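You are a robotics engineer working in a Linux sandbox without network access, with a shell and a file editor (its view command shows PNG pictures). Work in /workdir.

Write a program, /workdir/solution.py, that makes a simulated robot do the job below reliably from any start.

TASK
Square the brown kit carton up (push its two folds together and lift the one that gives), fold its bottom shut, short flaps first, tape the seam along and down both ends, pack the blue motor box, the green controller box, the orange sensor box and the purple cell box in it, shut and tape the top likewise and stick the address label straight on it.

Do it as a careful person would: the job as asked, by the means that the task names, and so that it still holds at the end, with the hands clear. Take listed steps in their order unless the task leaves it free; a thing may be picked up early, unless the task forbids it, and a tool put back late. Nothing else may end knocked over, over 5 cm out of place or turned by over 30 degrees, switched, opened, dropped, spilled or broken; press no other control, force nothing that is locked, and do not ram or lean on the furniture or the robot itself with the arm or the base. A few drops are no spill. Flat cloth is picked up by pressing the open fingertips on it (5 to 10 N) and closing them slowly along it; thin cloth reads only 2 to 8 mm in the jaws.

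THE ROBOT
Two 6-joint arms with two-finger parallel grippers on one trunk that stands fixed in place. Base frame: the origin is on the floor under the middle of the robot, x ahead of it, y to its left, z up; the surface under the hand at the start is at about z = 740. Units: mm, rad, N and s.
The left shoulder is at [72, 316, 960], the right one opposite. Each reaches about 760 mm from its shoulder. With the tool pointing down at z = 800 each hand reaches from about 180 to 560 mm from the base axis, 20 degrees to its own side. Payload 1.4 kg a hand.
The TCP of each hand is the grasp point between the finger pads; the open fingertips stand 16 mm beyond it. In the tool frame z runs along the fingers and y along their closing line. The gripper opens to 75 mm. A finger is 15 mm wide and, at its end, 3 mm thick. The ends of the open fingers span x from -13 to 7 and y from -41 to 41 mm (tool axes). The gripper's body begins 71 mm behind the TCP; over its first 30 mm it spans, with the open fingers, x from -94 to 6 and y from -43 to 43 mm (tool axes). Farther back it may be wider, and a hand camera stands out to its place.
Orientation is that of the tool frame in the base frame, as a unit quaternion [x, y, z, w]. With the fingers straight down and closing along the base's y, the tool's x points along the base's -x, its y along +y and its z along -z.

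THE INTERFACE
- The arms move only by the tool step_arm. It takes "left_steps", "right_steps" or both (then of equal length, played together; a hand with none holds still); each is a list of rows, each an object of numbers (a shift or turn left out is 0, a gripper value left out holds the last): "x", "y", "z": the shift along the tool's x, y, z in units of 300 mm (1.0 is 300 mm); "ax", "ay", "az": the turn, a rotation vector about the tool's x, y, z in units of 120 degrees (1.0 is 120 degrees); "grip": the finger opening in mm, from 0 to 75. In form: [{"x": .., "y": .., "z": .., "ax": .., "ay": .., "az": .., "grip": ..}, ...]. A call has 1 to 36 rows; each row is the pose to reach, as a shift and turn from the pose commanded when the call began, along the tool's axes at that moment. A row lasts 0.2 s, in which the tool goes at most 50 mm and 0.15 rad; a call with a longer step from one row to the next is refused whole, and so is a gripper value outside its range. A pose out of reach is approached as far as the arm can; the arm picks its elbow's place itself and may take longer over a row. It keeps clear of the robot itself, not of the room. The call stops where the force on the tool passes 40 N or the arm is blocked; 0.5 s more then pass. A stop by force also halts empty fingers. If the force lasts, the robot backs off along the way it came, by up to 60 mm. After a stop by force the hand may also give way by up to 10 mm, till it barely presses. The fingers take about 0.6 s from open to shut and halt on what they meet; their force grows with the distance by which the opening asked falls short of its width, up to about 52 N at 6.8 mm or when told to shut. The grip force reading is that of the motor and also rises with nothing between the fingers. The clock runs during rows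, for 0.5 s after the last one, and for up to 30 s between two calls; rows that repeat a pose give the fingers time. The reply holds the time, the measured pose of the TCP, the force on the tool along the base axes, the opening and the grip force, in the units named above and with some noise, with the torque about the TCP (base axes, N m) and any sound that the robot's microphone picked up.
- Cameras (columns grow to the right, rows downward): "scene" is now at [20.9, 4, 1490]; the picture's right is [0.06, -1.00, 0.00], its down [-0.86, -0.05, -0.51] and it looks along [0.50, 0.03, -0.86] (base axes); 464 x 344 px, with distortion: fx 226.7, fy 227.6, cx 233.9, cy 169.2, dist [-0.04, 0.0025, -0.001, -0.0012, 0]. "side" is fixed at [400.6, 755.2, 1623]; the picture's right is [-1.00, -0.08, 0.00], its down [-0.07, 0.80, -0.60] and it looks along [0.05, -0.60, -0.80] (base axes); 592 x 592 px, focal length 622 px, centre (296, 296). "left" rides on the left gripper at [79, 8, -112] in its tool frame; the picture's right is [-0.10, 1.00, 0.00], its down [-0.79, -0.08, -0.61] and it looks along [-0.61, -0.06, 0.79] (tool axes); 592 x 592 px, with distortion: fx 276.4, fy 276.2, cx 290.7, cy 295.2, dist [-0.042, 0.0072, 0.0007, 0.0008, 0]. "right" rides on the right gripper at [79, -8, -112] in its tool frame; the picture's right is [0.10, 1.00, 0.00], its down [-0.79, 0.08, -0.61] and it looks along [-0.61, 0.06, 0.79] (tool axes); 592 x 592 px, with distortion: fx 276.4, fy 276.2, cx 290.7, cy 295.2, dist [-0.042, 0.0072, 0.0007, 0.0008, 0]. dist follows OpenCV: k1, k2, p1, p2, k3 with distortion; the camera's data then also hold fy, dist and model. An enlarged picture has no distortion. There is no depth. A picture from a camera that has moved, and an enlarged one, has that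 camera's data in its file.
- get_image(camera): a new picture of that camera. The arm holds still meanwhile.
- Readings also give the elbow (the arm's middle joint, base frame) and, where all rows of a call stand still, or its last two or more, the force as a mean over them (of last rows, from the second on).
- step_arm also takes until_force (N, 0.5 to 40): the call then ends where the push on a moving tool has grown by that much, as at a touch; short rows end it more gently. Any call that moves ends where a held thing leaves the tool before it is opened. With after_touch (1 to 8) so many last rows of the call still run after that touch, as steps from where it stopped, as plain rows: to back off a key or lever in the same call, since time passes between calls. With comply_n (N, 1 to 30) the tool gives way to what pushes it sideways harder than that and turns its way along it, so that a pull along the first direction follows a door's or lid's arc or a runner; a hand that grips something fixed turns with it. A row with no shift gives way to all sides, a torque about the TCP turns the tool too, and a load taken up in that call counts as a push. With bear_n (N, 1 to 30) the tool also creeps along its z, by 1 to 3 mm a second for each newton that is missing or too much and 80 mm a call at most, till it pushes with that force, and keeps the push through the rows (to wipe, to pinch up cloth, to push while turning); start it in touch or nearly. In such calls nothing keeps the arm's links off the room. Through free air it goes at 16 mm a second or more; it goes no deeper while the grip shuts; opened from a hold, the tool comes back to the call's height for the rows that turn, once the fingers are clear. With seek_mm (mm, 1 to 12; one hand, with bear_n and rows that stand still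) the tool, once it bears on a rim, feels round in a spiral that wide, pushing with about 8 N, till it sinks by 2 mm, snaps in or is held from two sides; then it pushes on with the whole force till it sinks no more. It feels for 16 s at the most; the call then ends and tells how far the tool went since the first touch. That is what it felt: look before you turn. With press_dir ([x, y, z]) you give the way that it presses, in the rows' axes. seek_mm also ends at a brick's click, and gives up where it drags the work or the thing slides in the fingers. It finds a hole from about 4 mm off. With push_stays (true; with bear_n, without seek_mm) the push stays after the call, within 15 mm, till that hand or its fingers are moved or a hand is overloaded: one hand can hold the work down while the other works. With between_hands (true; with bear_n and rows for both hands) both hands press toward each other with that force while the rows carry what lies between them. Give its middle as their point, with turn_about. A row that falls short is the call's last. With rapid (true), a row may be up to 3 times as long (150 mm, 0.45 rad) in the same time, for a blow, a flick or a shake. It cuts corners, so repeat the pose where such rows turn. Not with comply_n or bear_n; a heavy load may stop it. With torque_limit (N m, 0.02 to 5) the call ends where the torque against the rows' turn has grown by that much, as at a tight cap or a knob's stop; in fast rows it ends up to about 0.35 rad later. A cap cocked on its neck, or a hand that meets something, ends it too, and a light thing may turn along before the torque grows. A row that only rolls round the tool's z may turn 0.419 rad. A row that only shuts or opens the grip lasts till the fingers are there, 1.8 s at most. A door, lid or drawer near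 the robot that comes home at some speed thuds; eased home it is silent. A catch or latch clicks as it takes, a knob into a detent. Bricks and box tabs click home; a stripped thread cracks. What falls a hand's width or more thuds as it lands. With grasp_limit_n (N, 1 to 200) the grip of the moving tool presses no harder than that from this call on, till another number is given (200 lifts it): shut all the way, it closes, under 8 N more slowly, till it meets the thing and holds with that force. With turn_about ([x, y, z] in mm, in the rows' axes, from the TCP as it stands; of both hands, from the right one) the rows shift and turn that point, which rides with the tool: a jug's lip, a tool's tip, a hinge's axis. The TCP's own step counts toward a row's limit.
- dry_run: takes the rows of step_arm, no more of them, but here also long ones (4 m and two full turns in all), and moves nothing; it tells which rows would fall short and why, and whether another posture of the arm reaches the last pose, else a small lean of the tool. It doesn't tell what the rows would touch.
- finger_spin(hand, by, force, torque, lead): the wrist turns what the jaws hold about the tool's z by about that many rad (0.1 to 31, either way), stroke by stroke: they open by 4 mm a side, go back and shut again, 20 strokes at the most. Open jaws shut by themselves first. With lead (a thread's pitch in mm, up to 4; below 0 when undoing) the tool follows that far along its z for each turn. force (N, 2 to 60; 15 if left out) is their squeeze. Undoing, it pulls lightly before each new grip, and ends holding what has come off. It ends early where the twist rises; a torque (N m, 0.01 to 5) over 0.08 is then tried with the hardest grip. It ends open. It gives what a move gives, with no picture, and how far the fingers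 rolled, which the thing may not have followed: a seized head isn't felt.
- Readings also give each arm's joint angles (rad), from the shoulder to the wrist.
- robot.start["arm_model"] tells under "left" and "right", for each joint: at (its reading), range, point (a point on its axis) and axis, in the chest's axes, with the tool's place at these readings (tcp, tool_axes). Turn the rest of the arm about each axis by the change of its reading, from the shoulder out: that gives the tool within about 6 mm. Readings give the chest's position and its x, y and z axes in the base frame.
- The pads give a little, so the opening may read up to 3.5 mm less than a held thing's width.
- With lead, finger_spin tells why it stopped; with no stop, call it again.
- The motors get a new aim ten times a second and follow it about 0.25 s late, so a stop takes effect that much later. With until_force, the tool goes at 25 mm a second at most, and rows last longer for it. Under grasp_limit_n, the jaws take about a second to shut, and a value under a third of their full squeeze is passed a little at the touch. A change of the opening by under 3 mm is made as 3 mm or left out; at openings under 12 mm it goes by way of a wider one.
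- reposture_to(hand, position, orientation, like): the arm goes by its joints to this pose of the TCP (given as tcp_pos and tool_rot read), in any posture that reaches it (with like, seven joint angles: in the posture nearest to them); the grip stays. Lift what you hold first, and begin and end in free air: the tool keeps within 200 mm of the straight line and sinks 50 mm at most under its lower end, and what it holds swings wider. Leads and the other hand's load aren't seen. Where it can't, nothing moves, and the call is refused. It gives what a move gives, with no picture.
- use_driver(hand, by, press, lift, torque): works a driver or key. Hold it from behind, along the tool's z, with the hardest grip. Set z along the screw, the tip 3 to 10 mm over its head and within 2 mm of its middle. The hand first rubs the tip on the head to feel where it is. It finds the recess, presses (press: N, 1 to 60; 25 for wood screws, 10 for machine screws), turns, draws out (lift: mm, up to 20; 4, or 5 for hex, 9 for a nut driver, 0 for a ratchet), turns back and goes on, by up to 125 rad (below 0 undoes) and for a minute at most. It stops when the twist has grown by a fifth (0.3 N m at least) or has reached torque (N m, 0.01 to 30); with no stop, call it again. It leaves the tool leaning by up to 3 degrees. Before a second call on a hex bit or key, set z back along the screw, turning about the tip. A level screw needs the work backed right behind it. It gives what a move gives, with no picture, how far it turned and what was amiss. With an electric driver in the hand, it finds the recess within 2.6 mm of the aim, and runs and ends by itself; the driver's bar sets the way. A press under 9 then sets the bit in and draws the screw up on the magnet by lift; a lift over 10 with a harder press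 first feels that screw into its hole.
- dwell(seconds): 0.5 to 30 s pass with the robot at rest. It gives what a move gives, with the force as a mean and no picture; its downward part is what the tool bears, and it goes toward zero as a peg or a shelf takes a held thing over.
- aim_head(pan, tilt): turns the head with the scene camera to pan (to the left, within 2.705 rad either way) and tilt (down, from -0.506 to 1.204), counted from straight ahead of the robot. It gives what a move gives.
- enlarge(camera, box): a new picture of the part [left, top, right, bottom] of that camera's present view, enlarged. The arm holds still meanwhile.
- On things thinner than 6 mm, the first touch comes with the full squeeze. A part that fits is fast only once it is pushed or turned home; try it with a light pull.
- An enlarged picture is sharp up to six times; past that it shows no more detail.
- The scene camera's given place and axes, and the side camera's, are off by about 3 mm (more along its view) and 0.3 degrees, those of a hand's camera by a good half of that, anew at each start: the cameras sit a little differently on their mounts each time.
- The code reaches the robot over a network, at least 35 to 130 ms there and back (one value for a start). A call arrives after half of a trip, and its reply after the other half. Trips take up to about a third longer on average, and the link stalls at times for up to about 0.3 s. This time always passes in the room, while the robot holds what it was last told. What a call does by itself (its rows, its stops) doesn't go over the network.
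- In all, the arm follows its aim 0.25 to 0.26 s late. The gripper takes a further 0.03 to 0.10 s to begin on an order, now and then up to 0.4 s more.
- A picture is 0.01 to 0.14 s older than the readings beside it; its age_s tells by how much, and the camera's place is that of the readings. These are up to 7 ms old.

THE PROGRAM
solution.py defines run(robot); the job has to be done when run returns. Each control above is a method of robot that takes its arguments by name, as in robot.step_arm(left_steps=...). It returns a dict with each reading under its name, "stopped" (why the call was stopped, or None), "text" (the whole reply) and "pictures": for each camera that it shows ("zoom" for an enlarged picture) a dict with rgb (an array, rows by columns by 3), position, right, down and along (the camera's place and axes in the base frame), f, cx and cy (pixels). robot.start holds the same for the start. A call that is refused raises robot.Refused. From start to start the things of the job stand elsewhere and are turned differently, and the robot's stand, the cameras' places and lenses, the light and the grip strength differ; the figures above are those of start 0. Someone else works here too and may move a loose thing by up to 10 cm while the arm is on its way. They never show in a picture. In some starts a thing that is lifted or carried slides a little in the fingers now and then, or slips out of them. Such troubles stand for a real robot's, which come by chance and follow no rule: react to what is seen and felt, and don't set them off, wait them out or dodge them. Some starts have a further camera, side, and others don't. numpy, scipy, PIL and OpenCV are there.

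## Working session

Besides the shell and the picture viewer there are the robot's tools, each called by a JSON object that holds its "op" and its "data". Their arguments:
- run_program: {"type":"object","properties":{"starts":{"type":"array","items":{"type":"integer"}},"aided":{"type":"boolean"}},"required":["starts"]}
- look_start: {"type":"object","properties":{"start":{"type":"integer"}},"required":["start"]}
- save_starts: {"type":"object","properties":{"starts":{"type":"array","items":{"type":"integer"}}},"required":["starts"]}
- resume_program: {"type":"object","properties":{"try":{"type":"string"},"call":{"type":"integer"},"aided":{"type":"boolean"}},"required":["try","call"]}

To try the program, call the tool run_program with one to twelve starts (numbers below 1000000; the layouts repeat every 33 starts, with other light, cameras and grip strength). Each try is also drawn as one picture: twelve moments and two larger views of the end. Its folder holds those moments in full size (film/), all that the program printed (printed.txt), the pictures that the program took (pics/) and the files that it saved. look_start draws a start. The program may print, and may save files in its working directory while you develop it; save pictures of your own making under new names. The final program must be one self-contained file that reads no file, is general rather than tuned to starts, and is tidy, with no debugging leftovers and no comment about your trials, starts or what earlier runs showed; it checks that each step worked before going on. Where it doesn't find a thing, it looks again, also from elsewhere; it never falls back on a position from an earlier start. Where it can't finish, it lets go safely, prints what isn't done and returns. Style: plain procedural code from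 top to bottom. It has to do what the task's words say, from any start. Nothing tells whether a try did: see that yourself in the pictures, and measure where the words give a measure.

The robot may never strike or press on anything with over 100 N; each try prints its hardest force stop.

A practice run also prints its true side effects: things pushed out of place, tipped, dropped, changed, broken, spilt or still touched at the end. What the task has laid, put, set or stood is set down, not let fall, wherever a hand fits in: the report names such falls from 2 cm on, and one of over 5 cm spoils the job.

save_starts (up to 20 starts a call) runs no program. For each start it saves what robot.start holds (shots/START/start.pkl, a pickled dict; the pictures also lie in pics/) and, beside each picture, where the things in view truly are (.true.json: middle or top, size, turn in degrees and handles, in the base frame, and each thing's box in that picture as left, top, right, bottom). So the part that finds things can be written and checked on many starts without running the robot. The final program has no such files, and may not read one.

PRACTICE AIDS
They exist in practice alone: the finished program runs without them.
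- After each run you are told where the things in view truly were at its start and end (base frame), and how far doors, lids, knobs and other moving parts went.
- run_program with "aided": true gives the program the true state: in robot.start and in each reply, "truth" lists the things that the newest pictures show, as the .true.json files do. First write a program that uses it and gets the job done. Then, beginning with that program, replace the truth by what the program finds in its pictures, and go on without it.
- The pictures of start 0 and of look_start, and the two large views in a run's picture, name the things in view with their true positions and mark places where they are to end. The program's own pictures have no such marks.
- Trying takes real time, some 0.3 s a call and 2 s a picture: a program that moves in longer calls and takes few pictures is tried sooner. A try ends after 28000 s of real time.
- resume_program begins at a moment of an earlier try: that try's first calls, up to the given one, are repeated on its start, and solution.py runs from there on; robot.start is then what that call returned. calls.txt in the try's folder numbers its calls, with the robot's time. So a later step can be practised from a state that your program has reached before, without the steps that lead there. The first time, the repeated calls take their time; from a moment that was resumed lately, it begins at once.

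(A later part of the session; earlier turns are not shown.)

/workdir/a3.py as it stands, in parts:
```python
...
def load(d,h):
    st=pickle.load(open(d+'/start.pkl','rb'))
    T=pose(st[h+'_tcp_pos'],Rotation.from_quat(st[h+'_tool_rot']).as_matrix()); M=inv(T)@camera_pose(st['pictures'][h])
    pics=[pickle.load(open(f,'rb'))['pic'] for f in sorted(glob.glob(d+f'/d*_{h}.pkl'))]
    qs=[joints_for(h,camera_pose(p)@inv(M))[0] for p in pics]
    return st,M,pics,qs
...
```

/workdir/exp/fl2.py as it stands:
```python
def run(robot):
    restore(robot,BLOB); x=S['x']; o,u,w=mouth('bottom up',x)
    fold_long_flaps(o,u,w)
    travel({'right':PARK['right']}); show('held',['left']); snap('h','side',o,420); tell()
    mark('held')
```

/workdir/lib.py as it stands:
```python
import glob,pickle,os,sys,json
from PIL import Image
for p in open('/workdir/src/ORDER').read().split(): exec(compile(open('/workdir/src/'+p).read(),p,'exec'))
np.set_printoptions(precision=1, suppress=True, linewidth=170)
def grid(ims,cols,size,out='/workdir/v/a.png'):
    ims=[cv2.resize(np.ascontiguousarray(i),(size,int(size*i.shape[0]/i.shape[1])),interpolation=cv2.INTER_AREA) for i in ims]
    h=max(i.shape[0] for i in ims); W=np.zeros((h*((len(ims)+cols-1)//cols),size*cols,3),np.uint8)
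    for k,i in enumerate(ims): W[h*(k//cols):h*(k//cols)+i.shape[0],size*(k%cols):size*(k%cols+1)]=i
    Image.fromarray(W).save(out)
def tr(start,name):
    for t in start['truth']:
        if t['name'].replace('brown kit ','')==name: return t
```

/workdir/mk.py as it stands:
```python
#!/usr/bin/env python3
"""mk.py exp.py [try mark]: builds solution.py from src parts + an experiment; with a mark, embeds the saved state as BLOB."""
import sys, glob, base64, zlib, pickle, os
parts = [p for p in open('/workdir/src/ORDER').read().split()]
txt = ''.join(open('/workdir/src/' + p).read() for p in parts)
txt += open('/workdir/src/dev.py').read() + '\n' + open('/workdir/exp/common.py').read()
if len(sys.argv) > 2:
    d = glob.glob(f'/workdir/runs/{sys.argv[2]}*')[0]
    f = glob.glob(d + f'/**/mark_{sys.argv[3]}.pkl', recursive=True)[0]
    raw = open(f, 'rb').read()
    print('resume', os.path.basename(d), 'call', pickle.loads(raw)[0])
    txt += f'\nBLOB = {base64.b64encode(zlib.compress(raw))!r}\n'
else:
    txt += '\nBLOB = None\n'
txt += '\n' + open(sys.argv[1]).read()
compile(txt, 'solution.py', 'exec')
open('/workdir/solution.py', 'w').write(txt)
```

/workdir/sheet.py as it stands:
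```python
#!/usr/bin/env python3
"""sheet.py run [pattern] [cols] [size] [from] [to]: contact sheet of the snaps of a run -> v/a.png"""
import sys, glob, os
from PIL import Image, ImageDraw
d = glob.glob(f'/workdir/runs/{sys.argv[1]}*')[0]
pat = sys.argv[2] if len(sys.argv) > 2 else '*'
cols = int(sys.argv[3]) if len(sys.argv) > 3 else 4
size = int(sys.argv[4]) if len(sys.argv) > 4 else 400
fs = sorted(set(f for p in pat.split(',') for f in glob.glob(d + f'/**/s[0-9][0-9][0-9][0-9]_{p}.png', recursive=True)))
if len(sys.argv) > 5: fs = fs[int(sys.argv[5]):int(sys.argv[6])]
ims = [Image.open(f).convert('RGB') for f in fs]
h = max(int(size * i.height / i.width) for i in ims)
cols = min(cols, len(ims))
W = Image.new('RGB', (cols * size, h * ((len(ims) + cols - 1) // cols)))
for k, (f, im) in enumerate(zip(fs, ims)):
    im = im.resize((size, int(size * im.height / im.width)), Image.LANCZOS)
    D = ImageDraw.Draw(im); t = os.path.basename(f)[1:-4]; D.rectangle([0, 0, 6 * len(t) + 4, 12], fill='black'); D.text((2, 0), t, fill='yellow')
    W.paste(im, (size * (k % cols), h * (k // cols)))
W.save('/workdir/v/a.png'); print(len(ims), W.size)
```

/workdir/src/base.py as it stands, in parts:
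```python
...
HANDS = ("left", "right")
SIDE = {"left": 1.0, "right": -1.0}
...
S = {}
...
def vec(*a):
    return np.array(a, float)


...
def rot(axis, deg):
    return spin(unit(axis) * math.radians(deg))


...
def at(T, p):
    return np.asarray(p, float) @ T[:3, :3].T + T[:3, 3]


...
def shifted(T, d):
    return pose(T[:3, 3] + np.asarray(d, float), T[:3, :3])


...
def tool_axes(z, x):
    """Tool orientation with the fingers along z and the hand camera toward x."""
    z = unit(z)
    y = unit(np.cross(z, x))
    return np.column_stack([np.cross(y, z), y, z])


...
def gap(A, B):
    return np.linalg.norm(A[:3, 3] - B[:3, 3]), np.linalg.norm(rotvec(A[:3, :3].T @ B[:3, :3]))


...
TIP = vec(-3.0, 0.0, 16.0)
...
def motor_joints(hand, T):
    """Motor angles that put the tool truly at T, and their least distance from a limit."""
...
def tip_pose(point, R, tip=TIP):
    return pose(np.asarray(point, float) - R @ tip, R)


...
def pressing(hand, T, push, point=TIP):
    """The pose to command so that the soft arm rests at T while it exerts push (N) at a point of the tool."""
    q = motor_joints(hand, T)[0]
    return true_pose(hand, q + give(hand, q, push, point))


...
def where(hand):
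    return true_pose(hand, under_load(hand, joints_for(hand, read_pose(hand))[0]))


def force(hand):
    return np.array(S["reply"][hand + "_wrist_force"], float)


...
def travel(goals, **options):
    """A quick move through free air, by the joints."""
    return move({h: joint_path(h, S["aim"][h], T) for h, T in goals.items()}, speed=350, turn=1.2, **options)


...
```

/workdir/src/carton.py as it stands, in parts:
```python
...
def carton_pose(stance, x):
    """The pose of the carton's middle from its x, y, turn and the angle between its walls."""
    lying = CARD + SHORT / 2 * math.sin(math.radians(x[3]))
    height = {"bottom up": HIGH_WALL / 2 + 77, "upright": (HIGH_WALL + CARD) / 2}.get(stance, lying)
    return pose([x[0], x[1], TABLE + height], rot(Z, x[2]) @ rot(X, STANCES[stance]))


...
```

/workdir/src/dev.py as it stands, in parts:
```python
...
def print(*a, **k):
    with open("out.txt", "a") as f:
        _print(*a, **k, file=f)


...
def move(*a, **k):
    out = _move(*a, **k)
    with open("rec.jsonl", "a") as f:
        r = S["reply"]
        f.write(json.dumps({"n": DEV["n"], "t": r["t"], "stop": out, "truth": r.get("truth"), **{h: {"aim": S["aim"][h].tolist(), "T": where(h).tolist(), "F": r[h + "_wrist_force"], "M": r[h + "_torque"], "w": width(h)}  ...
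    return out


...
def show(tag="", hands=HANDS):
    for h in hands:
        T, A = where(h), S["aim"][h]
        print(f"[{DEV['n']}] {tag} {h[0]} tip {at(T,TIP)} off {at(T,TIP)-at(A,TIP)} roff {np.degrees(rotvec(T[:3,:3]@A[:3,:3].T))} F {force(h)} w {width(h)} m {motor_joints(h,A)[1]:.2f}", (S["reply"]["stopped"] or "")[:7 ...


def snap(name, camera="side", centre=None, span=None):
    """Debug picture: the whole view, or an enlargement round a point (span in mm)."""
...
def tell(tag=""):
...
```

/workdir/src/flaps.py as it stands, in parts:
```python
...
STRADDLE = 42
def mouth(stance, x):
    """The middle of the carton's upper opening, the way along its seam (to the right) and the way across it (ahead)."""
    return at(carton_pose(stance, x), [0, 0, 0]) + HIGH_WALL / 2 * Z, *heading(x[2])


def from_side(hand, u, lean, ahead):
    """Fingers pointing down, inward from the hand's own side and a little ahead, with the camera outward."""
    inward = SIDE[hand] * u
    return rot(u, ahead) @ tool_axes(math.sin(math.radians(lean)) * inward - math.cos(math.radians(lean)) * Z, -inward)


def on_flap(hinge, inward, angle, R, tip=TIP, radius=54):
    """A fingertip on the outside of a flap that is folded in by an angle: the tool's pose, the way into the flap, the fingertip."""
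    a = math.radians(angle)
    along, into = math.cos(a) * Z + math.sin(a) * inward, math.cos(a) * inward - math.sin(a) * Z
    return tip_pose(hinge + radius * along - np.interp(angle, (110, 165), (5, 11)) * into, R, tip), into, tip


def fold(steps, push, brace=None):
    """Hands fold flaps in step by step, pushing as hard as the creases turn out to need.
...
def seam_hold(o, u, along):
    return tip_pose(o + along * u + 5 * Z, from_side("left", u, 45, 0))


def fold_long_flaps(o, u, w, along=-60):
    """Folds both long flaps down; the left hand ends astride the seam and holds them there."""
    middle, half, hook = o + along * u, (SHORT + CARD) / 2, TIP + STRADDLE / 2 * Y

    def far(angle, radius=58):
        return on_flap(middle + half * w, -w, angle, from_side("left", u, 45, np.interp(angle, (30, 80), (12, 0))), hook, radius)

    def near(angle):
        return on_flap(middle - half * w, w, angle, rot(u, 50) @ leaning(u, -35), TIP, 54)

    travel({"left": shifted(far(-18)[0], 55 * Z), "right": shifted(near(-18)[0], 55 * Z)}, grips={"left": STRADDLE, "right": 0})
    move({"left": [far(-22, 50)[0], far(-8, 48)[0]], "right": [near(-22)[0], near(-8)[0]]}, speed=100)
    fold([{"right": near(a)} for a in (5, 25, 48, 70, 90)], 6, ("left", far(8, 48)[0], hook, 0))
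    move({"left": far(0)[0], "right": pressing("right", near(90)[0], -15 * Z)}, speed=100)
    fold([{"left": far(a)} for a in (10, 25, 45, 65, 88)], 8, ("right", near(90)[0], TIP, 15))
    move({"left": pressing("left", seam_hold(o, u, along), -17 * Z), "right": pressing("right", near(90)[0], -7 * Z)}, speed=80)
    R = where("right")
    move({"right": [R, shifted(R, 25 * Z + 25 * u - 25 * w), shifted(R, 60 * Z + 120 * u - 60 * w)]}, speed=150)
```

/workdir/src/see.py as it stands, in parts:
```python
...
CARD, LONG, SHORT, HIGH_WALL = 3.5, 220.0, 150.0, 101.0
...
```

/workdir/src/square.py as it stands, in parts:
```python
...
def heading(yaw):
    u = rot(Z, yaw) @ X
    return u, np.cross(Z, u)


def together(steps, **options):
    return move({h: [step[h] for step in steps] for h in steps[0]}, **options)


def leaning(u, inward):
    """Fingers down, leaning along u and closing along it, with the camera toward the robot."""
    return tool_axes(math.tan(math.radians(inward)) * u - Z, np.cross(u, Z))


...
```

View /workdir/v/a.png

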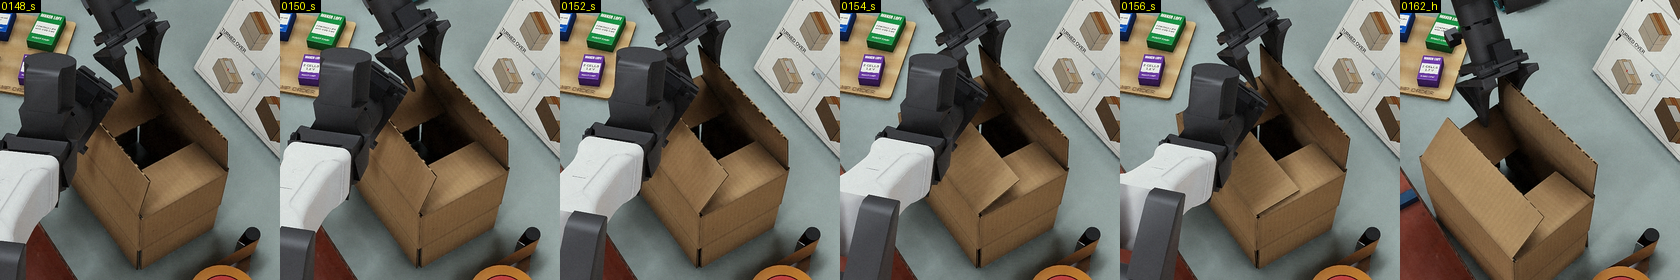

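```bash
cd /workdir; ls runs | tail -3; grep -E '^#15[6-9]|^#160' runs/056_start45/log.txt | cut -c1-900
```

```text
054_start45
055_start45
056_start45
#156 enlarge {'camera': 'side', 'box': [183, 132, 435, 384]} real 46.3 stopped=None | 2.35 times; it has an f, cx and cy of its own
#157 step_arm {'left_steps': 4, 'right_steps': 4} real 53.5 stopped=stopped in row 4 (right hand): the arm was blocked (hand on something outside); the commanded pose is now the measured one | t: 190.7 | left_tcp_pos: [501.7, 64.9, 990.1] | left_tool_rot: [0.693, 0.598, -0.17, 0.365] | left_wrist_force: [0.2, -0.5, 0.0] | left_torque: [-0.01, 0.01, -0.02] | left_width: 42.6 | left_finger_force: 0.0 | left_joint angles: [0.356, 0.44, 0.0, 1.389, 0.74, 0.935, -1.168] | right_tcp_pos: [420.7, 52.8, 931.5] | right_tool_rot: [-0.135, 0.859, 0.278, 0.409] | right_wrist_force: [-0.2, -0.3, 0.8] | right_torque: [0.05, -0.05, -0.04] | right_width: 0.0 | right_finger_force: 40.7 | right_joint angles: [0.733, 0.302, 0.0, 2.021, -0.215, 1.555, 0.431] | left joints allow a turn about the tool's z of: [0.873, -3.316] | right joints allow a turn about the tool's z of: [1.571, -2.443] | stops so far: 1 
#158 step_arm {'left_steps': 7, 'right_steps': 7} real 62.9 stopped=stopped in row 7 (right hand): the arm was blocked (hand on something outside); the commanded pose is now the measured one | t: 193.2 | left_tcp_pos: [485.6, 63.0, 988.1] | left_tool_rot: [0.692, 0.6, -0.186, 0.356] | left_wrist_force: [0.5, 0.2, -0.5] | left_torque: [0.01, -0.06, 0.03] | left_width: 42.6 | left_finger_force: 0.1 | left_joint angles: [0.365, 0.408, 0.0, 1.436, 0.749, 0.918, -1.157] | right_tcp_pos: [434.9, 35.5, 928.5] | right_tool_rot: [-0.117, 0.863, 0.244, 0.427] | right_wrist_force: [0.7, 0.4, 0.6] | right_torque: [0.0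, 0.05, 0.0] | right_width: 0.0 | right_finger_force: 40.8 | right_joint angles: [0.71, 0.302, 0.0, 2.025, -0.211, 1.62, 0.415] | left joints allow a turn about the tool's z of: [0.873, -3.316] | right joints allow a turn about the tool's z of: [1.571, -2.443] | stops so far: 2 | stoppe
#159 step_arm {'left_steps': 10, 'right_steps': 10} real 75.0 stopped=None | t: 195.8 | left_tcp_pos: [423.6, 82.4, 922.6] | left_tool_rot: [0.668, 0.662, -0.242, 0.24] | left_wrist_force: [2.0, 2.3, 19.1] | left_torque: [0.12, -0.09, 0.08] | left_width: 42.3 | left_finger_force: 0.0 | left_joint angles: [0.379, 0.405, 0.0, 1.621, 0.822, 0.932, -1.101] | right_tcp_pos: [408.2, 21.5, 894.7] | right_tool_rot: [-0.138, 0.9, 0.208, 0.358] | right_wrist_force: [1.1, -0.8, 5.8] | right_torque: [-0.11, 0.13, 0.03] | right_width: 0.0 | right_finger_force: 40.7 | right_joint angles: [0.719, 0.312, 0.0, 2.03, -0.054, 1.6, 0.4] | left joints allow a turn about the tool's z of: [0.873, -3.316] | right joints allow a turn about the tool's z of: [1.571, -2.443] | stops so far: 2
#160 step_arm {'right_steps': 8} real 86.0 stopped=None | t: 198.1 | left_tcp_pos: [412.8, 77.6, 915.8] | left_tool_rot: [0.663, 0.662, -0.265, 0.228] | left_wrist_force: [0.6, 1.9, 18.7] | left_torque: [-0.11, -0.11, 0.09] | left_width: 42.6 | left_finger_force: 0.1 | left_joint angles: [0.386, 0.415, 0.0, 1.635, 0.833, 0.897, -1.096] | right_tcp_pos: [354.1, -94.8, 970.7] | right_tool_rot: [-0.139, 0.898, 0.205, 0.363] | right_wrist_force: [3.0, 3.5, 1.3] | right_torque: [0.06, -0.05, -0.06] | right_width: 0.0 | right_finger_force: 41.1 | right_joint angles: [0.527, -0.229, 0.0, 2.272, 0.243, 1.466, 0.269] | right joints allow a turn about the tool's z of: [1.745, -2.443] | stops so far: 2
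```

```bash
cd /workdir; cat > b2.py <<'EOF'
from lib import *
import re
rows=[]
for d in sorted(glob.glob('runs/0[3-5]*')):
    ms=glob.glob(d+'/mark_*.pkl')
    if not ms or not os.path.exists(d+'/rec.jsonl'): continue
    S.update(pickle.load(open(ms[0],'rb'))[1])
    for l in open(d+'/rec.jsonl'):
        r=json.loads(l)
        if r['stop'] or r['n']<22: continue
        for h in HANDS:
            A,T=np.array(r[h]['aim']),np.array(r[h]['T']); dq=motor_joints(h,A)[0]-motor_joints(h,T)[0]
            rows.append((np.abs(dq).max(),*gap(A,T),d[5:8],r['n'],h,dq.round(2).tolist(),r[h]['F']))
for key in (0,1):
    for r in sorted(rows,key=lambda r:-r[key])[:6]: print('%.2f %.0f %.2f'%r[:3],r[3:])
    print()
S.update(pickle.load(open('runs/056_start45/mark_held.pkl','rb'))[1])
o,u,w=mouth('bottom up',S['x'])
for ah,l in ((50,35),(35,35),(20,30),(10,25)):
    T=tip_pose(o-60*u-23*w+5*Z,rot(u,ah)@leaning(u,-l))
    for F in (-15*Z,-15*Z+8*w):
        A=pressing('right',T,F); print(ah,l,F,np.round(gap(A,T),2),(motor_joints('right',A)[0]-motor_joints('right',T)[0]).round(2).tolist(),round(motor_joints('right',A)[1],2))
EOF
python3 b2.py; grep -h -o "stopped in row[^|]*blocked[^|]*" runs/*/log.txt | cut -c1-110 | sort | uniq -c | head
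```

```text
0.44 136 0.46 ('038', 37, 'right', [0.16, -0.02, -0.01, -0.05, -0.44, 0.12], [0.7, -28.3, 0.3])
0.44 141 0.51 ('038', 35, 'right', [0.17, 0.02, 0.04, 0.18, -0.44, 0.11], [8.3, -31.7, 0.0])
0.43 120 0.45 ('038', 38, 'right', [0.15, 0.01, 0.0, 0.04, -0.43, 0.1], [4.3, -28.4, -1.2])
0.32 161 0.54 ('052', 137, 'left', [0.05, 0.09, 0.13, 0.32, -0.03, 0.01], [15.0, -0.9, 18.7])
0.25 128 0.42 ('052', 135, 'left', [0.05, 0.07, 0.11, 0.25, -0.08, -0.02], [15.7, -1.9, 16.0])
0.24 145 0.48 ('054', 158, 'left', [0.01, 0.13, 0.1, 0.24, 0.02, 0.04], [-2.1, 2.7, 19.5])

0.32 161 0.54 ('052', 137, 'left', [0.05, 0.09, 0.13, 0.32, -0.03, 0.01], [15.0, -0.9, 18.7])
0.24 145 0.48 ('054', 158, 'left', [0.01, 0.13, 0.1, 0.24, 0.02, 0.04], [-2.1, 2.7, 19.5])
0.44 141 0.51 ('038', 35, 'right', [0.17, 0.02, 0.04, 0.18, -0.44, 0.11], [8.3, -31.7, 0.0])
0.44 136 0.46 ('038', 37, 'right', [0.16, -0.02, -0.01, -0.05, -0.44, 0.12], [0.7, -28.3, 0.3])
0.25 128 0.42 ('052', 135, 'left', [0.05, 0.07, 0.11, 0.25, -0.08, -0.02], [15.7, -1.9, 16.0])
0.43 120 0.45 ('038', 38, 'right', [0.15, 0.01, 0.0, 0.04, -0.43, 0.1], [4.3, -28.4, -1.2])

50 35 [ -0.  -0. -15.] [150.    0.5] [0.0, 0.1, 0.08, 0.31, 0.02, -0.02] 0.94
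50 35 [  8.   0. -15.] [119.8   0.4] [-0.04, 0.1, 0.06, 0.19, 0.12, -0.04] 0.96
35 35 [ -0.  -0. -15.] [127.8   0.4] [0.0, 0.1, 0.08, 0.24, 0.05, -0.03] 1.06
35 35 [  8.   0. -15.] [100.4   0.3] [-0.04, 0.09, 0.05, 0.1, 0.16, -0.04] 1.03
20 30 [ -0.  -0. -15.] [100.6   0.3] [-0.0, 0.1, 0.07, 0.16, 0.08, -0.03] 0.65
20 30 [  8.   0. -15.] [84.5  0.2] [-0.04, 0.09, 0.05, -0.0, 0.18, -0.04] 0.63
10 25 [ -0.  -0. -15.] [82.5  0.2] [-0.0, 0.1, 0.06, 0.08, 0.1, -0.03] 0.34
10 25 [  8.   0. -15.] [81.4  0.2] [-0.04, 0.09, 0.04, -0.09, 0.19, -0.03] 0.33
      1 stopped in row 1 (left hand): the arm was blocked; the commanded pose is now the measured one
      1 stopped in row 1 (left hand): the arm was blocked; the commanded pose is now the measured one 
      1 stopped in row 12 (left hand): the arm was blocked; the commanded pose is now the measured one
      1 stopped in row 12 (left hand): the arm was blocked; the commanded pose is now the measured one 
      1 stopped in row 12 (right hand): the arm was blocked; the commanded pose is now the measured one
      1 stopped in row 12 (right hand): the arm was blocked; the commanded pose is now the measured one 
      1 stopped in row 2 (left hand): the arm was blocked; the commanded pose is now the measured one
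      1 stopped in row 2 (left hand): the arm was blocked; the commanded pose is now the measured one 
      1 stopped in row 4 (left hand): the arm was blocked; the commanded pose is now the measured one
      1 stopped in row 4 (left hand): the arm was blocked; the commanded pose is now the measured one 
```

```bash
cd /workdir; grep -H "blocked" runs/*/log.txt | sed -E 's/real [0-9.]+//; s/\|.*//; s/the commanded pose is now the measured one//' | cut -c1-200; head -c 1500 runs/056_start45/calls.txt | tail -c 500; tail -n 8 runs/056_start45/calls.txt | cut -c1-400
```

```text
runs/024_start45/log.txt:#107 step_arm {'right_steps': 12}  stopped=stopped in row 12 (right hand): the arm was blocked;  
runs/050_start45/log.txt:#128 step_arm {'left_steps': 4, 'right_steps': 4}  stopped=stopped in row 4 (left hand): the arm was blocked;  
runs/050_start45/log.txt:#130 step_arm {'left_steps': 12, 'right_steps': 12}  stopped=stopped in row 12 (left hand): the arm was blocked;  
runs/052_start45/log.txt:#139 step_arm {'left_steps': 2, 'right_steps': 2}  stopped=stopped in row 2 (left hand): the arm was blocked;  
runs/054_start45/log.txt:#160 step_arm {'left_steps': 1, 'right_steps': 1}  stopped=stopped in row 1 (left hand): the arm was blocked;  
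runs/056_start45/log.txt:#157 step_arm {'left_steps': 4, 'right_steps': 4}  stopped=stopped in row 4 (right hand): the arm was blocked (hand on something outside);  
runs/056_start45/log.txt:#158 step_arm {'left_steps': 7, 'right_steps': 7}  stopped=stopped in row 7 (right hand): the arm was blocked (hand on something outside);  
 s enlarge
55 61.3 s step_arm
56 61.4 s enlarge
57 63.0 s step_arm
58 63.1 s enlarge
59 67.8 s step_arm
60 67.9 s enlarge
61 73.8 s dwell
62 73.9 s enlarge
63 76.6 s step_arm
64 76.7 s enlarge
65 78.6 s step_arm
66 79.8 s step_arm
67 80.6 s step_arm
68 81.4 s step_arm
69 82.5 s step_arm
70 83.9 s step_arm
71 84.0 s enlarge
72 86.2 s step_arm
73 87.5 s step_arm
74 88.5 s step_arm
75 89.6 s step_arm
76 92.6 s step_arm
77 94.8 s step_arm
78 94.9 s enlarge
79 95.0 s enlarge
80 96.3 s step_arm
81 98.155 188.4 s step_arm
156 188.5 s enlarge
157 190.7 s step_arm
158 193.2 s step_arm
159 195.8 s step_arm
160 198.1 s step_arm
161 200.3 s step_arm
162 200.4 s enlarge
```

```bash
cd /workdir; python3 - <<'EOF'
s=open('/workdir/src/flaps.py').read()
a=s.index('def fold_long_flaps')
s=s[:a]+'''def fold_long_flaps(o, u, w):
    """Folds both long flaps down; the left hand ends astride the seam and holds them there."""
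    half, hook = (SHORT + CARD) / 2, TIP + STRADDLE / 2 * Y

    def far(angle, radius=58, along=-70):
        return on_flap(o + along * u + half * w, -w, angle, from_side("left", u, 45, np.interp(angle, (30, 80), (12, 0))), hook, radius)

    def near(angle):
        R = rot(u, np.interp(angle, (25, 90), (45, 18))) @ leaning(u, -30)
        return on_flap(o - 40 * u - half * w, w, angle, R, TIP, np.interp(angle, (25, 90), (54, 46)))

    travel({"left": shifted(far(-18, along=-40)[0], 55 * Z), "right": shifted(near(-18)[0], 55 * Z)}, grips={"left": STRADDLE, "right": 0})
    move({"left": [far(-22, 50, -40)[0], far(-8, 48, -40)[0]], "right": [near(-22)[0], near(-8)[0]]}, speed=100)
    fold([{"right": near(a)} for a in (5, 25, 48, 70, 90)], 6, ("left", far(8, 48, -40)[0], hook, 0))
    move({"left": [far(-6, 48, -40)[0], far(-6)[0]], "right": pressing("right", near(90)[0], -14 * Z)}, speed=100); show('braced')
    fold([{"left": far(a)} for a in (10, 25, 45, 65, 88)], 8, ("right", near(90)[0], TIP, 14))
    move({"left": pressing("left", seam_hold(o, u, -70), -17 * Z), "right": pressing("right", near(90)[0], -7 * Z)}, speed=80); show('both')
    R = where("right")
    move({"right": [R, shifted(R, 25 * Z + 25 * u - 25 * w), shifted(R, 60 * Z + 120 * u - 60 * w)]}, speed=150)
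'''
open('/workdir/src/flaps.py','w').write(s)
EOF
./mk.py exp/fl2.py 053 short; ./dry.py
```

```text
resume 053_start45 call 144
dry ok, t 20
```

{"op": "resume_program", "data": {"try": "053_start45", "call": 144, "aided": true}}

```text
start 45: the program ran to its end; ended at 204 s after 27 calls; force stops 0; side effects: kit carton back bottom is still touched; picture: runs/057_start45/film.png
truly, at the start (base frame, mm): brown kit carton middle [479.0, 34.0, 742.0], turned -90.0 degrees; blue motor box middle [431.0, 501.0, 762.0], turned -42.0 degrees; brown kit carton inside top [435.0, 34.0, 818.0], turned -90.0 degrees; green controller box middle [499.0, 429.0, 759.0], turned -49.0 degrees; orange sensor box middle [354.0, 425.0, 760.0], turned -51.0 degrees; purple cell box middle [424.0, 353.0, 759.0], turned -40.0 degrees; address label middle [529.0, -450.0, 815.0], turned -90.0 degrees; red tape gun middle [476.0, -295.0, 769.0], turned 0.0 degrees; label feeder middle [555.0, -450.0, 777.0], turned -90.0 degrees; brown kit carton right bottom flap middle [394.0, -151.0, 744.0], turned to -0.0 degrees (shut 90.0, open 0.0); order board middle [425.0, 425.0, 744.0], turned -45.0 degrees; brown kit carton back bottom flap middle [390.0, -116.0, 751.0], turned to 0.0 degrees (shut 90.0, open 0.0); brown kit carton right wall middle [479.0, -151.0, 744.0], turned to 2.0 degrees (shut 90.0, open 0.0); brown kit carton back wall middle [479.0, -116.0, 751.0], turned to 178.0 degrees (shut 90.0, open 0.0); brown kit carton back top flap middle [568.0, -116.0, 751.0], turned to 0.0 degrees (shut 90.0, open 0.0)
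truly, at the end (base frame, mm): brown kit carton middle [389.0, 4.0, 866.0], turned -81.0 degrees; blue motor box middle [431.0, 501.0, 762.0], turned -42.0 degrees; brown kit carton inside top [465.0, 16.0, 911.0], turned -81.0 degrees; green controller box middle [499.0, 429.0, 759.0], turned -49.0 degrees; orange sensor box middle [354.0, 425.0, 760.0], turned -51.0 degrees; purple cell box middle [424.0, 353.0, 759.0], turned -40.0 degrees; address label middle [529.0, -450.0, 815.0], turned -90.0 degrees; brown kit carton left bottom flap middle [454.0, 93.0, 907.0], turned to 99.5 degrees (shut 90.0, open 0.0); brown kit carton left wall middle [447.0, 130.0, 866.0], turned to 92.2 degrees (shut 90.0, open 0.0); brown kit carton back bottom flap middle [502.0, 29.0, 917.0], turned to 90.6 degrees (shut 90.0, open 0.0); brown kit carton front bottom flap middle [402.0, 6.0, 953.0], turned to 20.0 degrees (shut 90.0, open 0.0); brown kit carton back wall middle [540.0, 35.0, 866.0], turned to 87.8 degrees (shut 90.0, open 0.0); brown kit carton right bottom flap middle [475.0, -54.0, 907.0], turned to 99.1 degrees (shut 90.0, open 0.0); brown kit carton left top flap middle [447.0, 129.0, 781.0], turned to 1.2 degrees (shut 90.0, open 0.0); brown kit carton back top flap middle [543.0, 35.0, 778.0], turned to -4.5 degrees (shut 90.0, open 0.0); brown kit carton front top flap middle [390.0, 4.0, 778.0], turned to 0.6 degrees (shut 90.0, open 0.0)
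truly, parts that move: brown kit carton right bottom flap turns from 90 (shut) to 0 (open) degrees: -0 at the start, -0 to 99.2 on the way, 99.1 at the end; brown kit carton back bottom flap turns from 90 (shut) to 0 (open) degrees: 0 at the start, 0 to 90.6 on the way, 90.6 at the end; brown kit carton right wall turns from 90 (shut) to 0 (open) degrees: 2 at the start, 2 to 92.5 on the way, 92.4 at the end; brown kit carton back wall turns from 90 (shut) to 0 (open) degrees: 178 at the start, 87.5 to 178 on the way, 87.8 at the end; brown kit carton back top flap turns from 90 (shut) to 0 (open) degrees: 0 at the start, -4.5 to 1.4 on the way, -4.5 at the end; brown kit carton left bottom flap turns from 90 (shut) to 0 (open) degrees: 99.5 at the start, 99.5 to 99.5 on the way, 99.5 at the end; brown kit carton front bottom flap turns from 90 (shut) to 0 (open) degrees: 0.1 at the start, 0.1 to 39.9 on the way, 20 at the end; brown kit carton left wall turns from 90 (shut) to 0 (open) degrees: 88.9 at the start, 87.4 to 92.5 on the way, 92.2 at the end
```

```bash
cd /workdir; cut -c1-230 runs/057_start45/out.txt; ./sheet.py 057 '*' 6 280
```

```text
[148] {'right': ([8.0, 0.0, 12.0], 4.9, [-10.0, -2.0, 1.0])} carton ([361.0, 0.0, 866.0], -88.0, 90) bbf=9.7 bw=91.9 fbf=13.8 lbf=99.5 ltf=1.2 lw=88.1 rbf=99.2 rw=88.1
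[150] {'right': ([-10.0, 0.0, -8.0], 6.2, [-7.0, -2.0, -0.0])} carton ([370.0, 3.0, 866.0], -89.0, 90) bbf=10.7 bw=92.6 fbf=11.4 lbf=99.5 lw=87.4 rbf=99.2 rw=87.4
[152] {'right': ([-19.0, -2.0, -12.0], 7.1, [-13.0, -2.0, 2.0])} carton ([380.0, 3.0, 866.0], -86.0, 90) bbf=12.5 bw=92.6 fbf=16.3 ftf=-1.9 lbf=99.5 lw=87.4 rbf=99.2 rw=87.4
[154] {'right': ([-25.0, 0.0, -4.0], 7.9, [-5.0, 1.0, 7.0])} carton ([384.0, 3.0, 866.0], -86.0, 90) bbf=12.6 btf=1.4 bw=92.6 fbf=27.6 ftf=-3.0 lbf=99.5 lw=87.4 rbf=99.2 rw=87.4
[156] {'right': ([-27.0, 1.0, 6.0], 8.7, [-9.0, -3.0, 9.0])} carton ([385.0, 3.0, 866.0], -86.0, 90) bbf=10.8 bw=92.6 fbf=37.8 ftf=-3.6 lbf=99.5 ltf=1.2 lw=87.4 rbf=99.2 rw=87.4
[157] braced l tip [520.1  70.8 962.7] off [ 9.8 -0.6 -8.1] roff [ 0.3 -1.6  0.7] F [ 4.8 -2.7 -2.6] w 42.8 m 0.51 
[157] braced r tip [390.1  43.3 927.5] off [13.8 46.6 76.7] roff [12.8 -6.9  3.2] F [-5.2 -1.6 16. ] w 0.0 m 0.71 
[159] {'left': ([4.0, 2.0, -8.0], 8.2, [7.0, 0.0, -1.0])} carton ([397.0, 5.0, 866.0], -82.0, 90) bbf=31.3 bw=87.6 fbf=36.9 ftf=-8.3 lbf=99.5 ltf=1.2 lw=92.5 rbf=99.1 rw=92.5
[161] {'left': ([2.0, 2.0, -9.0], 8.1, [9.0, -1.0, 2.0])} carton ([398.0, 5.0, 866.0], -82.0, 90) bbf=48.7 bw=87.6 fbf=36.9 ftf=-8.6 lbf=99.5 ltf=1.2 lw=92.5 rbf=99.1 rw=92.5
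[163] {'left': ([14.0, 3.0, -0.0], 8.8, [14.0, -2.0, 5.0])} carton ([399.0, 5.0, 866.0], -82.0, 90) bbf=54.7 bw=87.7 fbf=36.8 ftf=-9.1 lbf=99.5 ltf=1.2 lw=92.3 rbf=99.1 rw=92.3
[165] {'left': ([26.0, 2.0, 15.0], 11.2, [6.0, -0.0, 8.0])} carton ([398.0, 5.0, 866.0], -82.0, 90) bbf=55.1 bw=87.6 fbf=36.9 ftf=-8.7 lbf=99.5 ltf=1.2 lw=92.4 rbf=99.1 rw=92.4
[167] {'left': ([34.0, 2.0, 32.0], 14.0, [3.0, 2.0, 17.0])} carton ([395.0, 5.0, 866.0], -82.0, 90) bbf=57.3 bw=87.6 fbf=39.3 ftf=-6.0 lbf=99.5 ltf=1.2 lw=92.4 rbf=99.1 rw=92.4
[168] both l tip [476.5  82.5 926.8] off [ 81.5 -31.1  74.3] roff [-11.3 -21.5  -1.5] F [ 8.2  0.4 16.5] w 41.4 m 0.62 
[168] both r tip [387.1  42.9 922.9] off [-8.9 22.9 38.3] roff [ 6.6 -0.3  2.9] F [-4.7 -1.   9.3] w 0.0 m 0.68 
[170] held l tip [471.8  82.2 924.9] off [ 76.7 -31.4  72.4] roff [-11.1 -20.6  -1.5] F [ 2.7  1.5 16.7] w 42.8 m 0.62 
[171]  carton ([389.0, 4.0, 866.0], -81.0, 90) bbf=90.6 btf=-4.5 bw=87.8 fbf=20.0 lbf=99.5 ltf=1.2 lw=92.2 rbf=99.1
== mark held call 171 t 203.4
11 (1680, 560)
```

View /workdir/v/a.png

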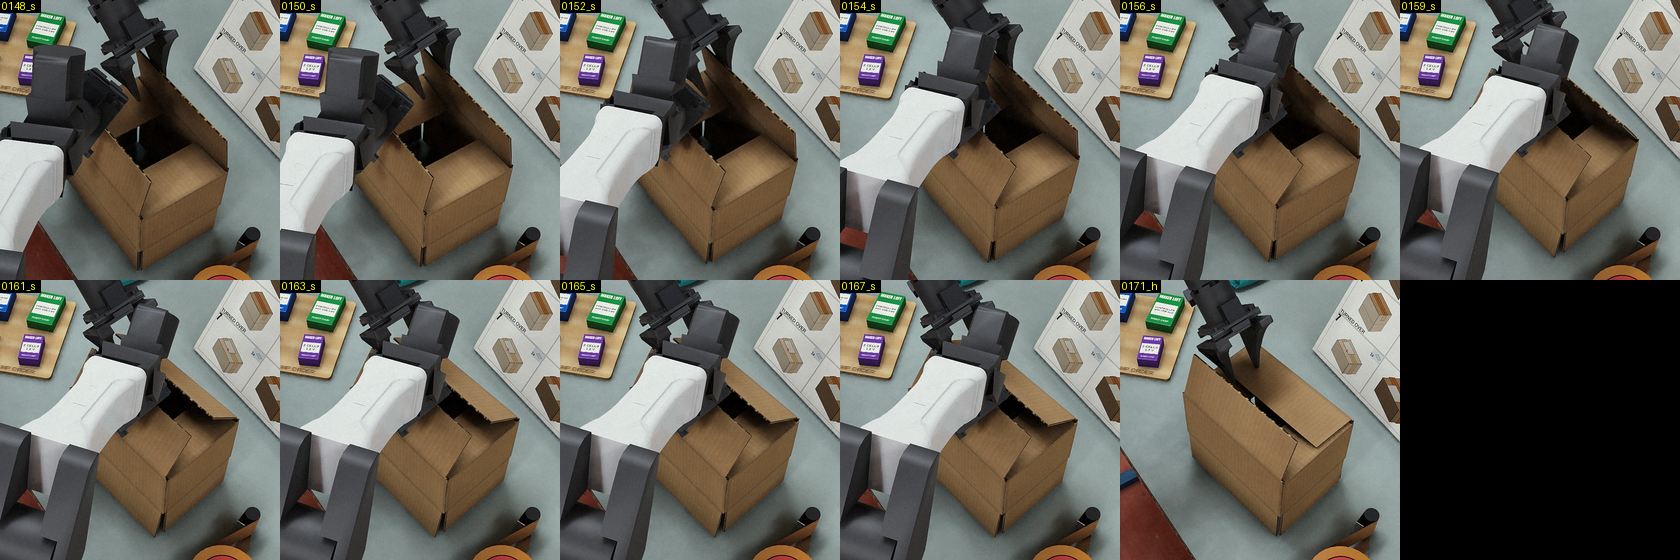

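```bash
cd /workdir; cat > src/flaps.py <<'EOF'


# ---------------------------------------------------------------- folding flaps

STRADDLE = 42


def mouth(stance, x):
    """The middle of the carton's upper opening, the way along its seam (to the right) and the way across it (ahead)."""
    return at(carton_pose(stance, x), [0, 0, 0]) + HIGH_WALL / 2 * Z, *heading(x[2])


def from_side(hand, u, lean, ahead):
    """Fingers pointing down, inward from the hand's own side and a little ahead, with the camera outward."""
    inward = SIDE[hand] * u
    return rot(u, ahead) @ tool_axes(math.sin(math.radians(lean)) * inward - math.cos(math.radians(lean)) * Z, -inward)


def on_flap(hinge, inward, angle, R, tip=TIP, radius=None):
    """A fingertip on the outside of a flap that is folded in by an angle: the tool's pose, the way into the flap, the fingertip."""
    a = math.radians(angle)
    along, into = math.cos(a) * Z + math.sin(a) * inward, math.cos(a) * inward - math.sin(a) * Z
    radius = radius or np.interp(angle, (-45, 0, 35, 90), (75, 54, 62, 53))
    return tip_pose(hinge + radius * along - np.interp(angle, (110, 165), (5, 11)) * into, R, tip), into, tip


def shortfall(hand, T, way, tip):
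    """How far a fingertip lags behind its place along a way, in mm and as the push in N that would make up for it."""
    lag = (at(T, tip) - at(where(hand), tip)) @ way
    return lag, lag / ((at(pressing(hand, T, way, tip), tip) - at(T, tip)) @ way)


def fold(steps, push, brace=None):
    """Hands fold flaps in step by step, pushing as hard as the creases turn out to need.
    brace is a hand that holds against that: its pose, the way it holds, its fingertip and its downward push."""
    push, more = dict.fromkeys(steps[0], push), 0.0
    for step in steps:
        for _ in range(3):
            goal = {h: pressing(h, T, push[h] * into, tip) for h, (T, into, tip) in step.items()}
            if brace:
                hand, B, way, point, down = brace
                goal[hand] = pressing(hand, B, (more - sum(push[h] * step[h][1] @ way for h in step)) * way - down * Z, point)
            if move(goal, speed=110):
                return
            lags = {h: shortfall(h, *s) for h, s in step.items()}
            push = {h: float(np.clip(push[h] + 0.8 * lags[h][1], 3, 13)) for h in step}
            if brace:
                more = float(np.clip(more + 0.6 * shortfall(hand, B, way, point)[1], -3, 3))
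            snap('s','side',vec(440,0,918),420); tell(str({h:((at(where(h), tip)-at(T, tip)).round().tolist(),round(push[h],1),force(h).round(0).tolist()) for h,(T,into,tip) in step.items()})+' %.1f'%more)
            if all(lags[h][0] < 7 or push[h] == 13 or step[h][1][2] < -0.95 for h in step):
                break


def fold_short_flaps(o, u, w, deepest):
    def step(angle):
        return {h: on_flap(o - SIDE[h] * (LONG + CARD) / 2 * u - CARD * Z + 12 * w, SIDE[h] * u, angle,
                           from_side(h, u, np.interp(angle, (110, 165), (30, 11)), 12)) for h in HANDS}

    def free(angle, up=0):
        return {h: shifted(s[0], up * Z) for h, s in step(angle).items()}

    travel(free(-35, 50), grips={h: 0 for h in HANDS})
    together([free(-35), free(-12)], speed=100)
    fold([step(a) for a in (5, 22, 40, 62, 85, 105, 125, deepest - 15, deepest)], 5)
    together([free(deepest - 15), free(125), free(100), free(60, 20), free(60, 90)], speed=120)


def seam_hold(o, u, along):
    return tip_pose(o + along * u + 5 * Z, from_side("left", u, 45, 0))


def fold_long_flaps(o, u, w):
    """Folds both long flaps down; the left hand ends astride the seam and holds them there."""
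    half, hook = (SHORT + CARD) / 2, TIP + STRADDLE / 2 * Y

    def far(angle, radius=None, along=-70):
        return on_flap(o + along * u + half * w, -w, angle, from_side("left", u, 45, np.interp(angle, (30, 80), (12, 0))), hook, radius)

    def near(angle, radius=None):
        return on_flap(o - 40 * u - half * w, w, angle, rot(u, 22) @ leaning(u, -32), TIP, radius)

    travel({"left": shifted(far(-18, along=-45)[0], 50 * Z), "right": shifted(near(-40)[0], 50 * Z)}, grips={"left": STRADDLE, "right": 0})
    move({"left": [far(-22, 48, -45)[0], far(-8, 44, -45)[0]], "right": [near(-40)[0], near(-20)[0]]}, speed=100)
    flat = near(90, 48)
    fold([{"right": s} for s in (near(0), near(20), near(40), near(62), flat)], 5, ("left", far(8, 44, -45)[0], -w, hook, 0))
    move({"left": [far(-8, 48, -45)[0], far(-8)[0]], "right": pressing("right", flat[0], -14 * Z)}, speed=100); show('braced')
    fold([{"left": far(a)} for a in (8, 24, 42, 64, 88)], 7, ("right", flat[0], w, TIP, 14))
    move({"left": pressing("left", seam_hold(o, u, -70), -17 * Z), "right": pressing("right", flat[0], -7 * Z)}, speed=80); show('both')
    R = where("right")
    move({"right": [R, shifted(R, 25 * Z + 25 * u - 25 * w), shifted(R, 60 * Z + 120 * u - 60 * w)]}, speed=150)
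EOF
./mk.py exp/fl2.py 053 short; ./dry.py
```

```text
resume 053_start45 call 144
dry ok, t 20
```

{"op": "resume_program", "data": {"try": "053_start45", "call": 144, "aided": true}}

```text
start 45: the program ran to its end; ended at 208 s after 33 calls; force stops 0; side effects: kit carton back bottom is still touched; picture: runs/058_start45/film.png
truly, at the start (base frame, mm): brown kit carton middle [479.0, 34.0, 742.0], turned -90.0 degrees; blue motor box middle [431.0, 501.0, 762.0], turned -42.0 degrees; brown kit carton inside top [435.0, 34.0, 818.0], turned -90.0 degrees; green controller box middle [499.0, 429.0, 759.0], turned -49.0 degrees; orange sensor box middle [354.0, 425.0, 760.0], turned -51.0 degrees; purple cell box middle [424.0, 353.0, 759.0], turned -40.0 degrees; address label middle [529.0, -450.0, 815.0], turned -90.0 degrees; red tape gun middle [476.0, -295.0, 769.0], turned 0.0 degrees; label feeder middle [555.0, -450.0, 777.0], turned -90.0 degrees; brown kit carton right bottom flap middle [394.0, -151.0, 744.0], turned to -0.0 degrees (shut 90.0, open 0.0); order board middle [425.0, 425.0, 744.0], turned -45.0 degrees; brown kit carton back bottom flap middle [390.0, -116.0, 751.0], turned to 0.0 degrees (shut 90.0, open 0.0); brown kit carton right wall middle [479.0, -151.0, 744.0], turned to 2.0 degrees (shut 90.0, open 0.0); brown kit carton back wall middle [479.0, -116.0, 751.0], turned to 178.0 degrees (shut 90.0, open 0.0); brown kit carton back top flap middle [568.0, -116.0, 751.0], turned to 0.0 degrees (shut 90.0, open 0.0)
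truly, at the end (base frame, mm): brown kit carton middle [406.0, 1.0, 866.0], turned -75.0 degrees; blue motor box middle [431.0, 501.0, 762.0], turned -42.0 degrees; brown kit carton inside top [480.0, 21.0, 911.0], turned -75.0 degrees; green controller box middle [499.0, 429.0, 759.0], turned -49.0 degrees; orange sensor box middle [354.0, 425.0, 760.0], turned -51.0 degrees; purple cell box middle [424.0, 353.0, 759.0], turned -40.0 degrees; address label middle [529.0, -450.0, 815.0], turned -90.0 degrees; brown kit carton left bottom flap middle [461.0, 92.0, 906.0], turned to 100.0 degrees (shut 90.0, open 0.0); brown kit carton left wall middle [451.0, 129.0, 866.0], turned to 90.0 degrees (shut 90.0, open 0.0); brown kit carton back bottom flap middle [517.0, 31.0, 916.0], turned to 91.0 degrees (shut 90.0, open 0.0); brown kit carton front bottom flap middle [417.0, 4.0, 953.0], turned to 17.4 degrees (shut 90.0, open 0.0); brown kit carton back wall middle [554.0, 41.0, 866.0], turned to 90.0 degrees (shut 90.0, open 0.0); brown kit carton left top flap middle [452.0, 128.0, 781.0], turned to 1.2 degrees (shut 90.0, open 0.0); brown kit carton right bottom flap middle [499.0, -51.0, 906.0], turned to 99.9 degrees (shut 90.0, open 0.0); brown kit carton back top flap middle [556.0, 41.0, 778.0], turned to -1.7 degrees (shut 90.0, open 0.0); brown kit carton front top flap middle [401.0, -1.0, 778.0], turned to -7.6 degrees (shut 90.0, open 0.0)
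truly, parts that move: brown kit carton right bottom flap turns from 90 (shut) to 0 (open) degrees: -0 at the start, -0 to 99.9 on the way, 99.9 at the end; brown kit carton back bottom flap turns from 90 (shut) to 0 (open) degrees: 0 at the start, 0 to 91 on the way, 91 at the end; brown kit carton right wall turns from 90 (shut) to 0 (open) degrees: 2 at the start, 2 to 92.4 on the way, 90.6 at the end; brown kit carton back wall turns from 90 (shut) to 0 (open) degrees: 178 at the start, 87.6 to 178 on the way, 90 at the end; brown kit carton back top flap turns from 90 (shut) to 0 (open) degrees: 0 at the start, -1.7 to 1 on the way, -1.7 at the end; brown kit carton left bottom flap turns from 90 (shut) to 0 (open) degrees: 99.5 at the start, 99.5 to 100 on the way, 100 at the end; brown kit carton front bottom flap turns from 90 (shut) to 0 (open) degrees: 0.1 at the start, 0.1 to 35.9 on the way, 17.4 at the end; brown kit carton left wall turns from 90 (shut) to 0 (open) degrees: 88.9 at the start, 87.4 to 92.4 on the way, 90 at the end
```

```bash
cd /workdir; cut -c1-200 runs/058_start45/out.txt | sed 's/ lbf.*//'; ./sheet.py 058 '*' 6 280
```

```text
[148] {'right': ([8.0, -2.0, 5.0], 4.1, [-3.0, 2.0, 2.0])} -0.7 carton ([362.0, -2.0, 867.0], -87.0, 90) bbf=8.5 bw=92.6 fbf=14.0
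[150] {'right': ([-2.0, -2.0, 1.0], 4.5, [-9.0, -3.0, -0.0])} -0.6 carton ([372.0, -2.0, 866.0], -85.0, 90) bbf=9.3 bw=92.6 fbf=15.2
[152] {'right': ([-14.0, 1.0, -4.0], 5.9, [-6.0, -1.0, 0.0])} -0.3 carton ([375.0, -2.0, 866.0], -84.0, 90) bbf=10.1 bw=92.6 fbf=24.4
[154] {'right': ([-12.0, -1.0, -5.0], 7.0, [-6.0, 1.0, 4.0])} 0.0 carton ([377.0, -2.0, 866.0], -84.0, 90) bbf=10.6 btf=1.0 bw=92.6 fbf=25.1
[156] {'right': ([-27.0, -2.0, -7.0], 8.2, [-10.0, -1.0, 5.0])} 0.7 carton ([382.0, -2.0, 866.0], -84.0, 90) bbf=11.4 bw=92.6 fbf=30.4 ftf=-3.0
[158] {'right': ([-29.0, -2.0, 7.0], 9.0, [-8.0, -4.0, 12.0])} 1.8 carton ([387.0, -1.0, 866.0], -83.0, 90) bbf=11.1 bw=92.6 fbf=35.0 ftf=-5.5
[159] braced l tip [521.7  69.5 964.6] off [ 9.4 -1.9 -5.5] roff [ 0.4 -2.   0.2] F [ 3.6 -1.8 -2.1] w 42.6 m 0.51 
[159] braced r tip [390.7  41.  927. ] off [18.4 47.6 80.8] roff [13.7 -7.7  3.4] F [-4.2 -1.6 17.3] w 0.0 m 0.82 
[161] {'left': ([8.0, 4.0, -6.0], 7.7, [11.0, -0.0, -0.0])} 1.8 carton ([397.0, 0.0, 865.0], -83.0, 89) bbf=22.5 bw=88.1 fbf=35.7 ftf=-13.3
[163] {'left': ([11.0, 12.0, -10.0], 8.2, [7.0, 2.0, 1.0])} 3.0 carton ([405.0, 2.0, 865.0], -79.0, 89) bbf=41.4 bw=87.6 fbf=33.1 ftf=-14.2
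[165] {'left': ([8.0, 10.0, -8.0], 8.3, [11.0, 1.0, 6.0])} 3.0 carton ([413.0, 3.0, 864.0], -77.0, 89) bbf=61.1 bw=89.4 fbf=30.3 ftf=-17.0
[167] {'left': ([20.0, 9.0, 11.0], 10.1, [4.0, 3.0, 9.0])} 3.0 carton ([413.0, 3.0, 864.0], -77.0, 89) bbf=61.4 bw=89.4 fbf=30.2 ftf=-17.1
[169] {'left': ([20.0, 9.0, 12.0], 11.9, [10.0, 1.0, 12.0])} 3.0 carton ([413.0, 3.0, 864.0], -77.0, 89) bbf=61.8 bw=89.4 fbf=30.1 ftf=-17.4
[171] {'left': ([20.0, 9.0, 11.0], 13.0, [11.0, 2.0, 14.0])} 3.0 carton ([414.0, 3.0, 864.0], -77.0, 89) bbf=62.2 bw=89.4 fbf=30.0 ftf=-17.7
[173] {'left': ([27.0, 13.0, 16.0], 13.0, [7.0, 3.0, 16.0])} 3.0 carton ([414.0, 3.0, 864.0], -76.0, 89) bbf=76.9 bw=89.4 fbf=30.4 ftf=-17.5
[174] both l tip [470.3  83.4 928.1] off [ 75.3 -30.2  75.6] roff [-11.8 -19.    0.1] F [ 4.   2.  17.4] w 41.2 m 0.62 
[174] both r tip [400.8  41.2 922.1] off [ 5.6 22.6 40.3] roff [ 6.3 -4.4  2.8] F [-6.2 -3.2  7.4] w 0.0 m 0.79 
[176] held l tip [464.9  83.5 924.7] off [ 69.9 -30.2  72.2] roff [-11.6 -18.5  -1.4] F [ 2.   2.6 17.6] w 42.8 m 0.62 
[177]  carton ([406.0, 1.0, 866.0], -75.0, 90) bbf=91.0 btf=-1.7 bw=90.0 fbf=17.4 ftf=-7.6
== mark held call 177 t 207.4
14 (1680, 840)
```

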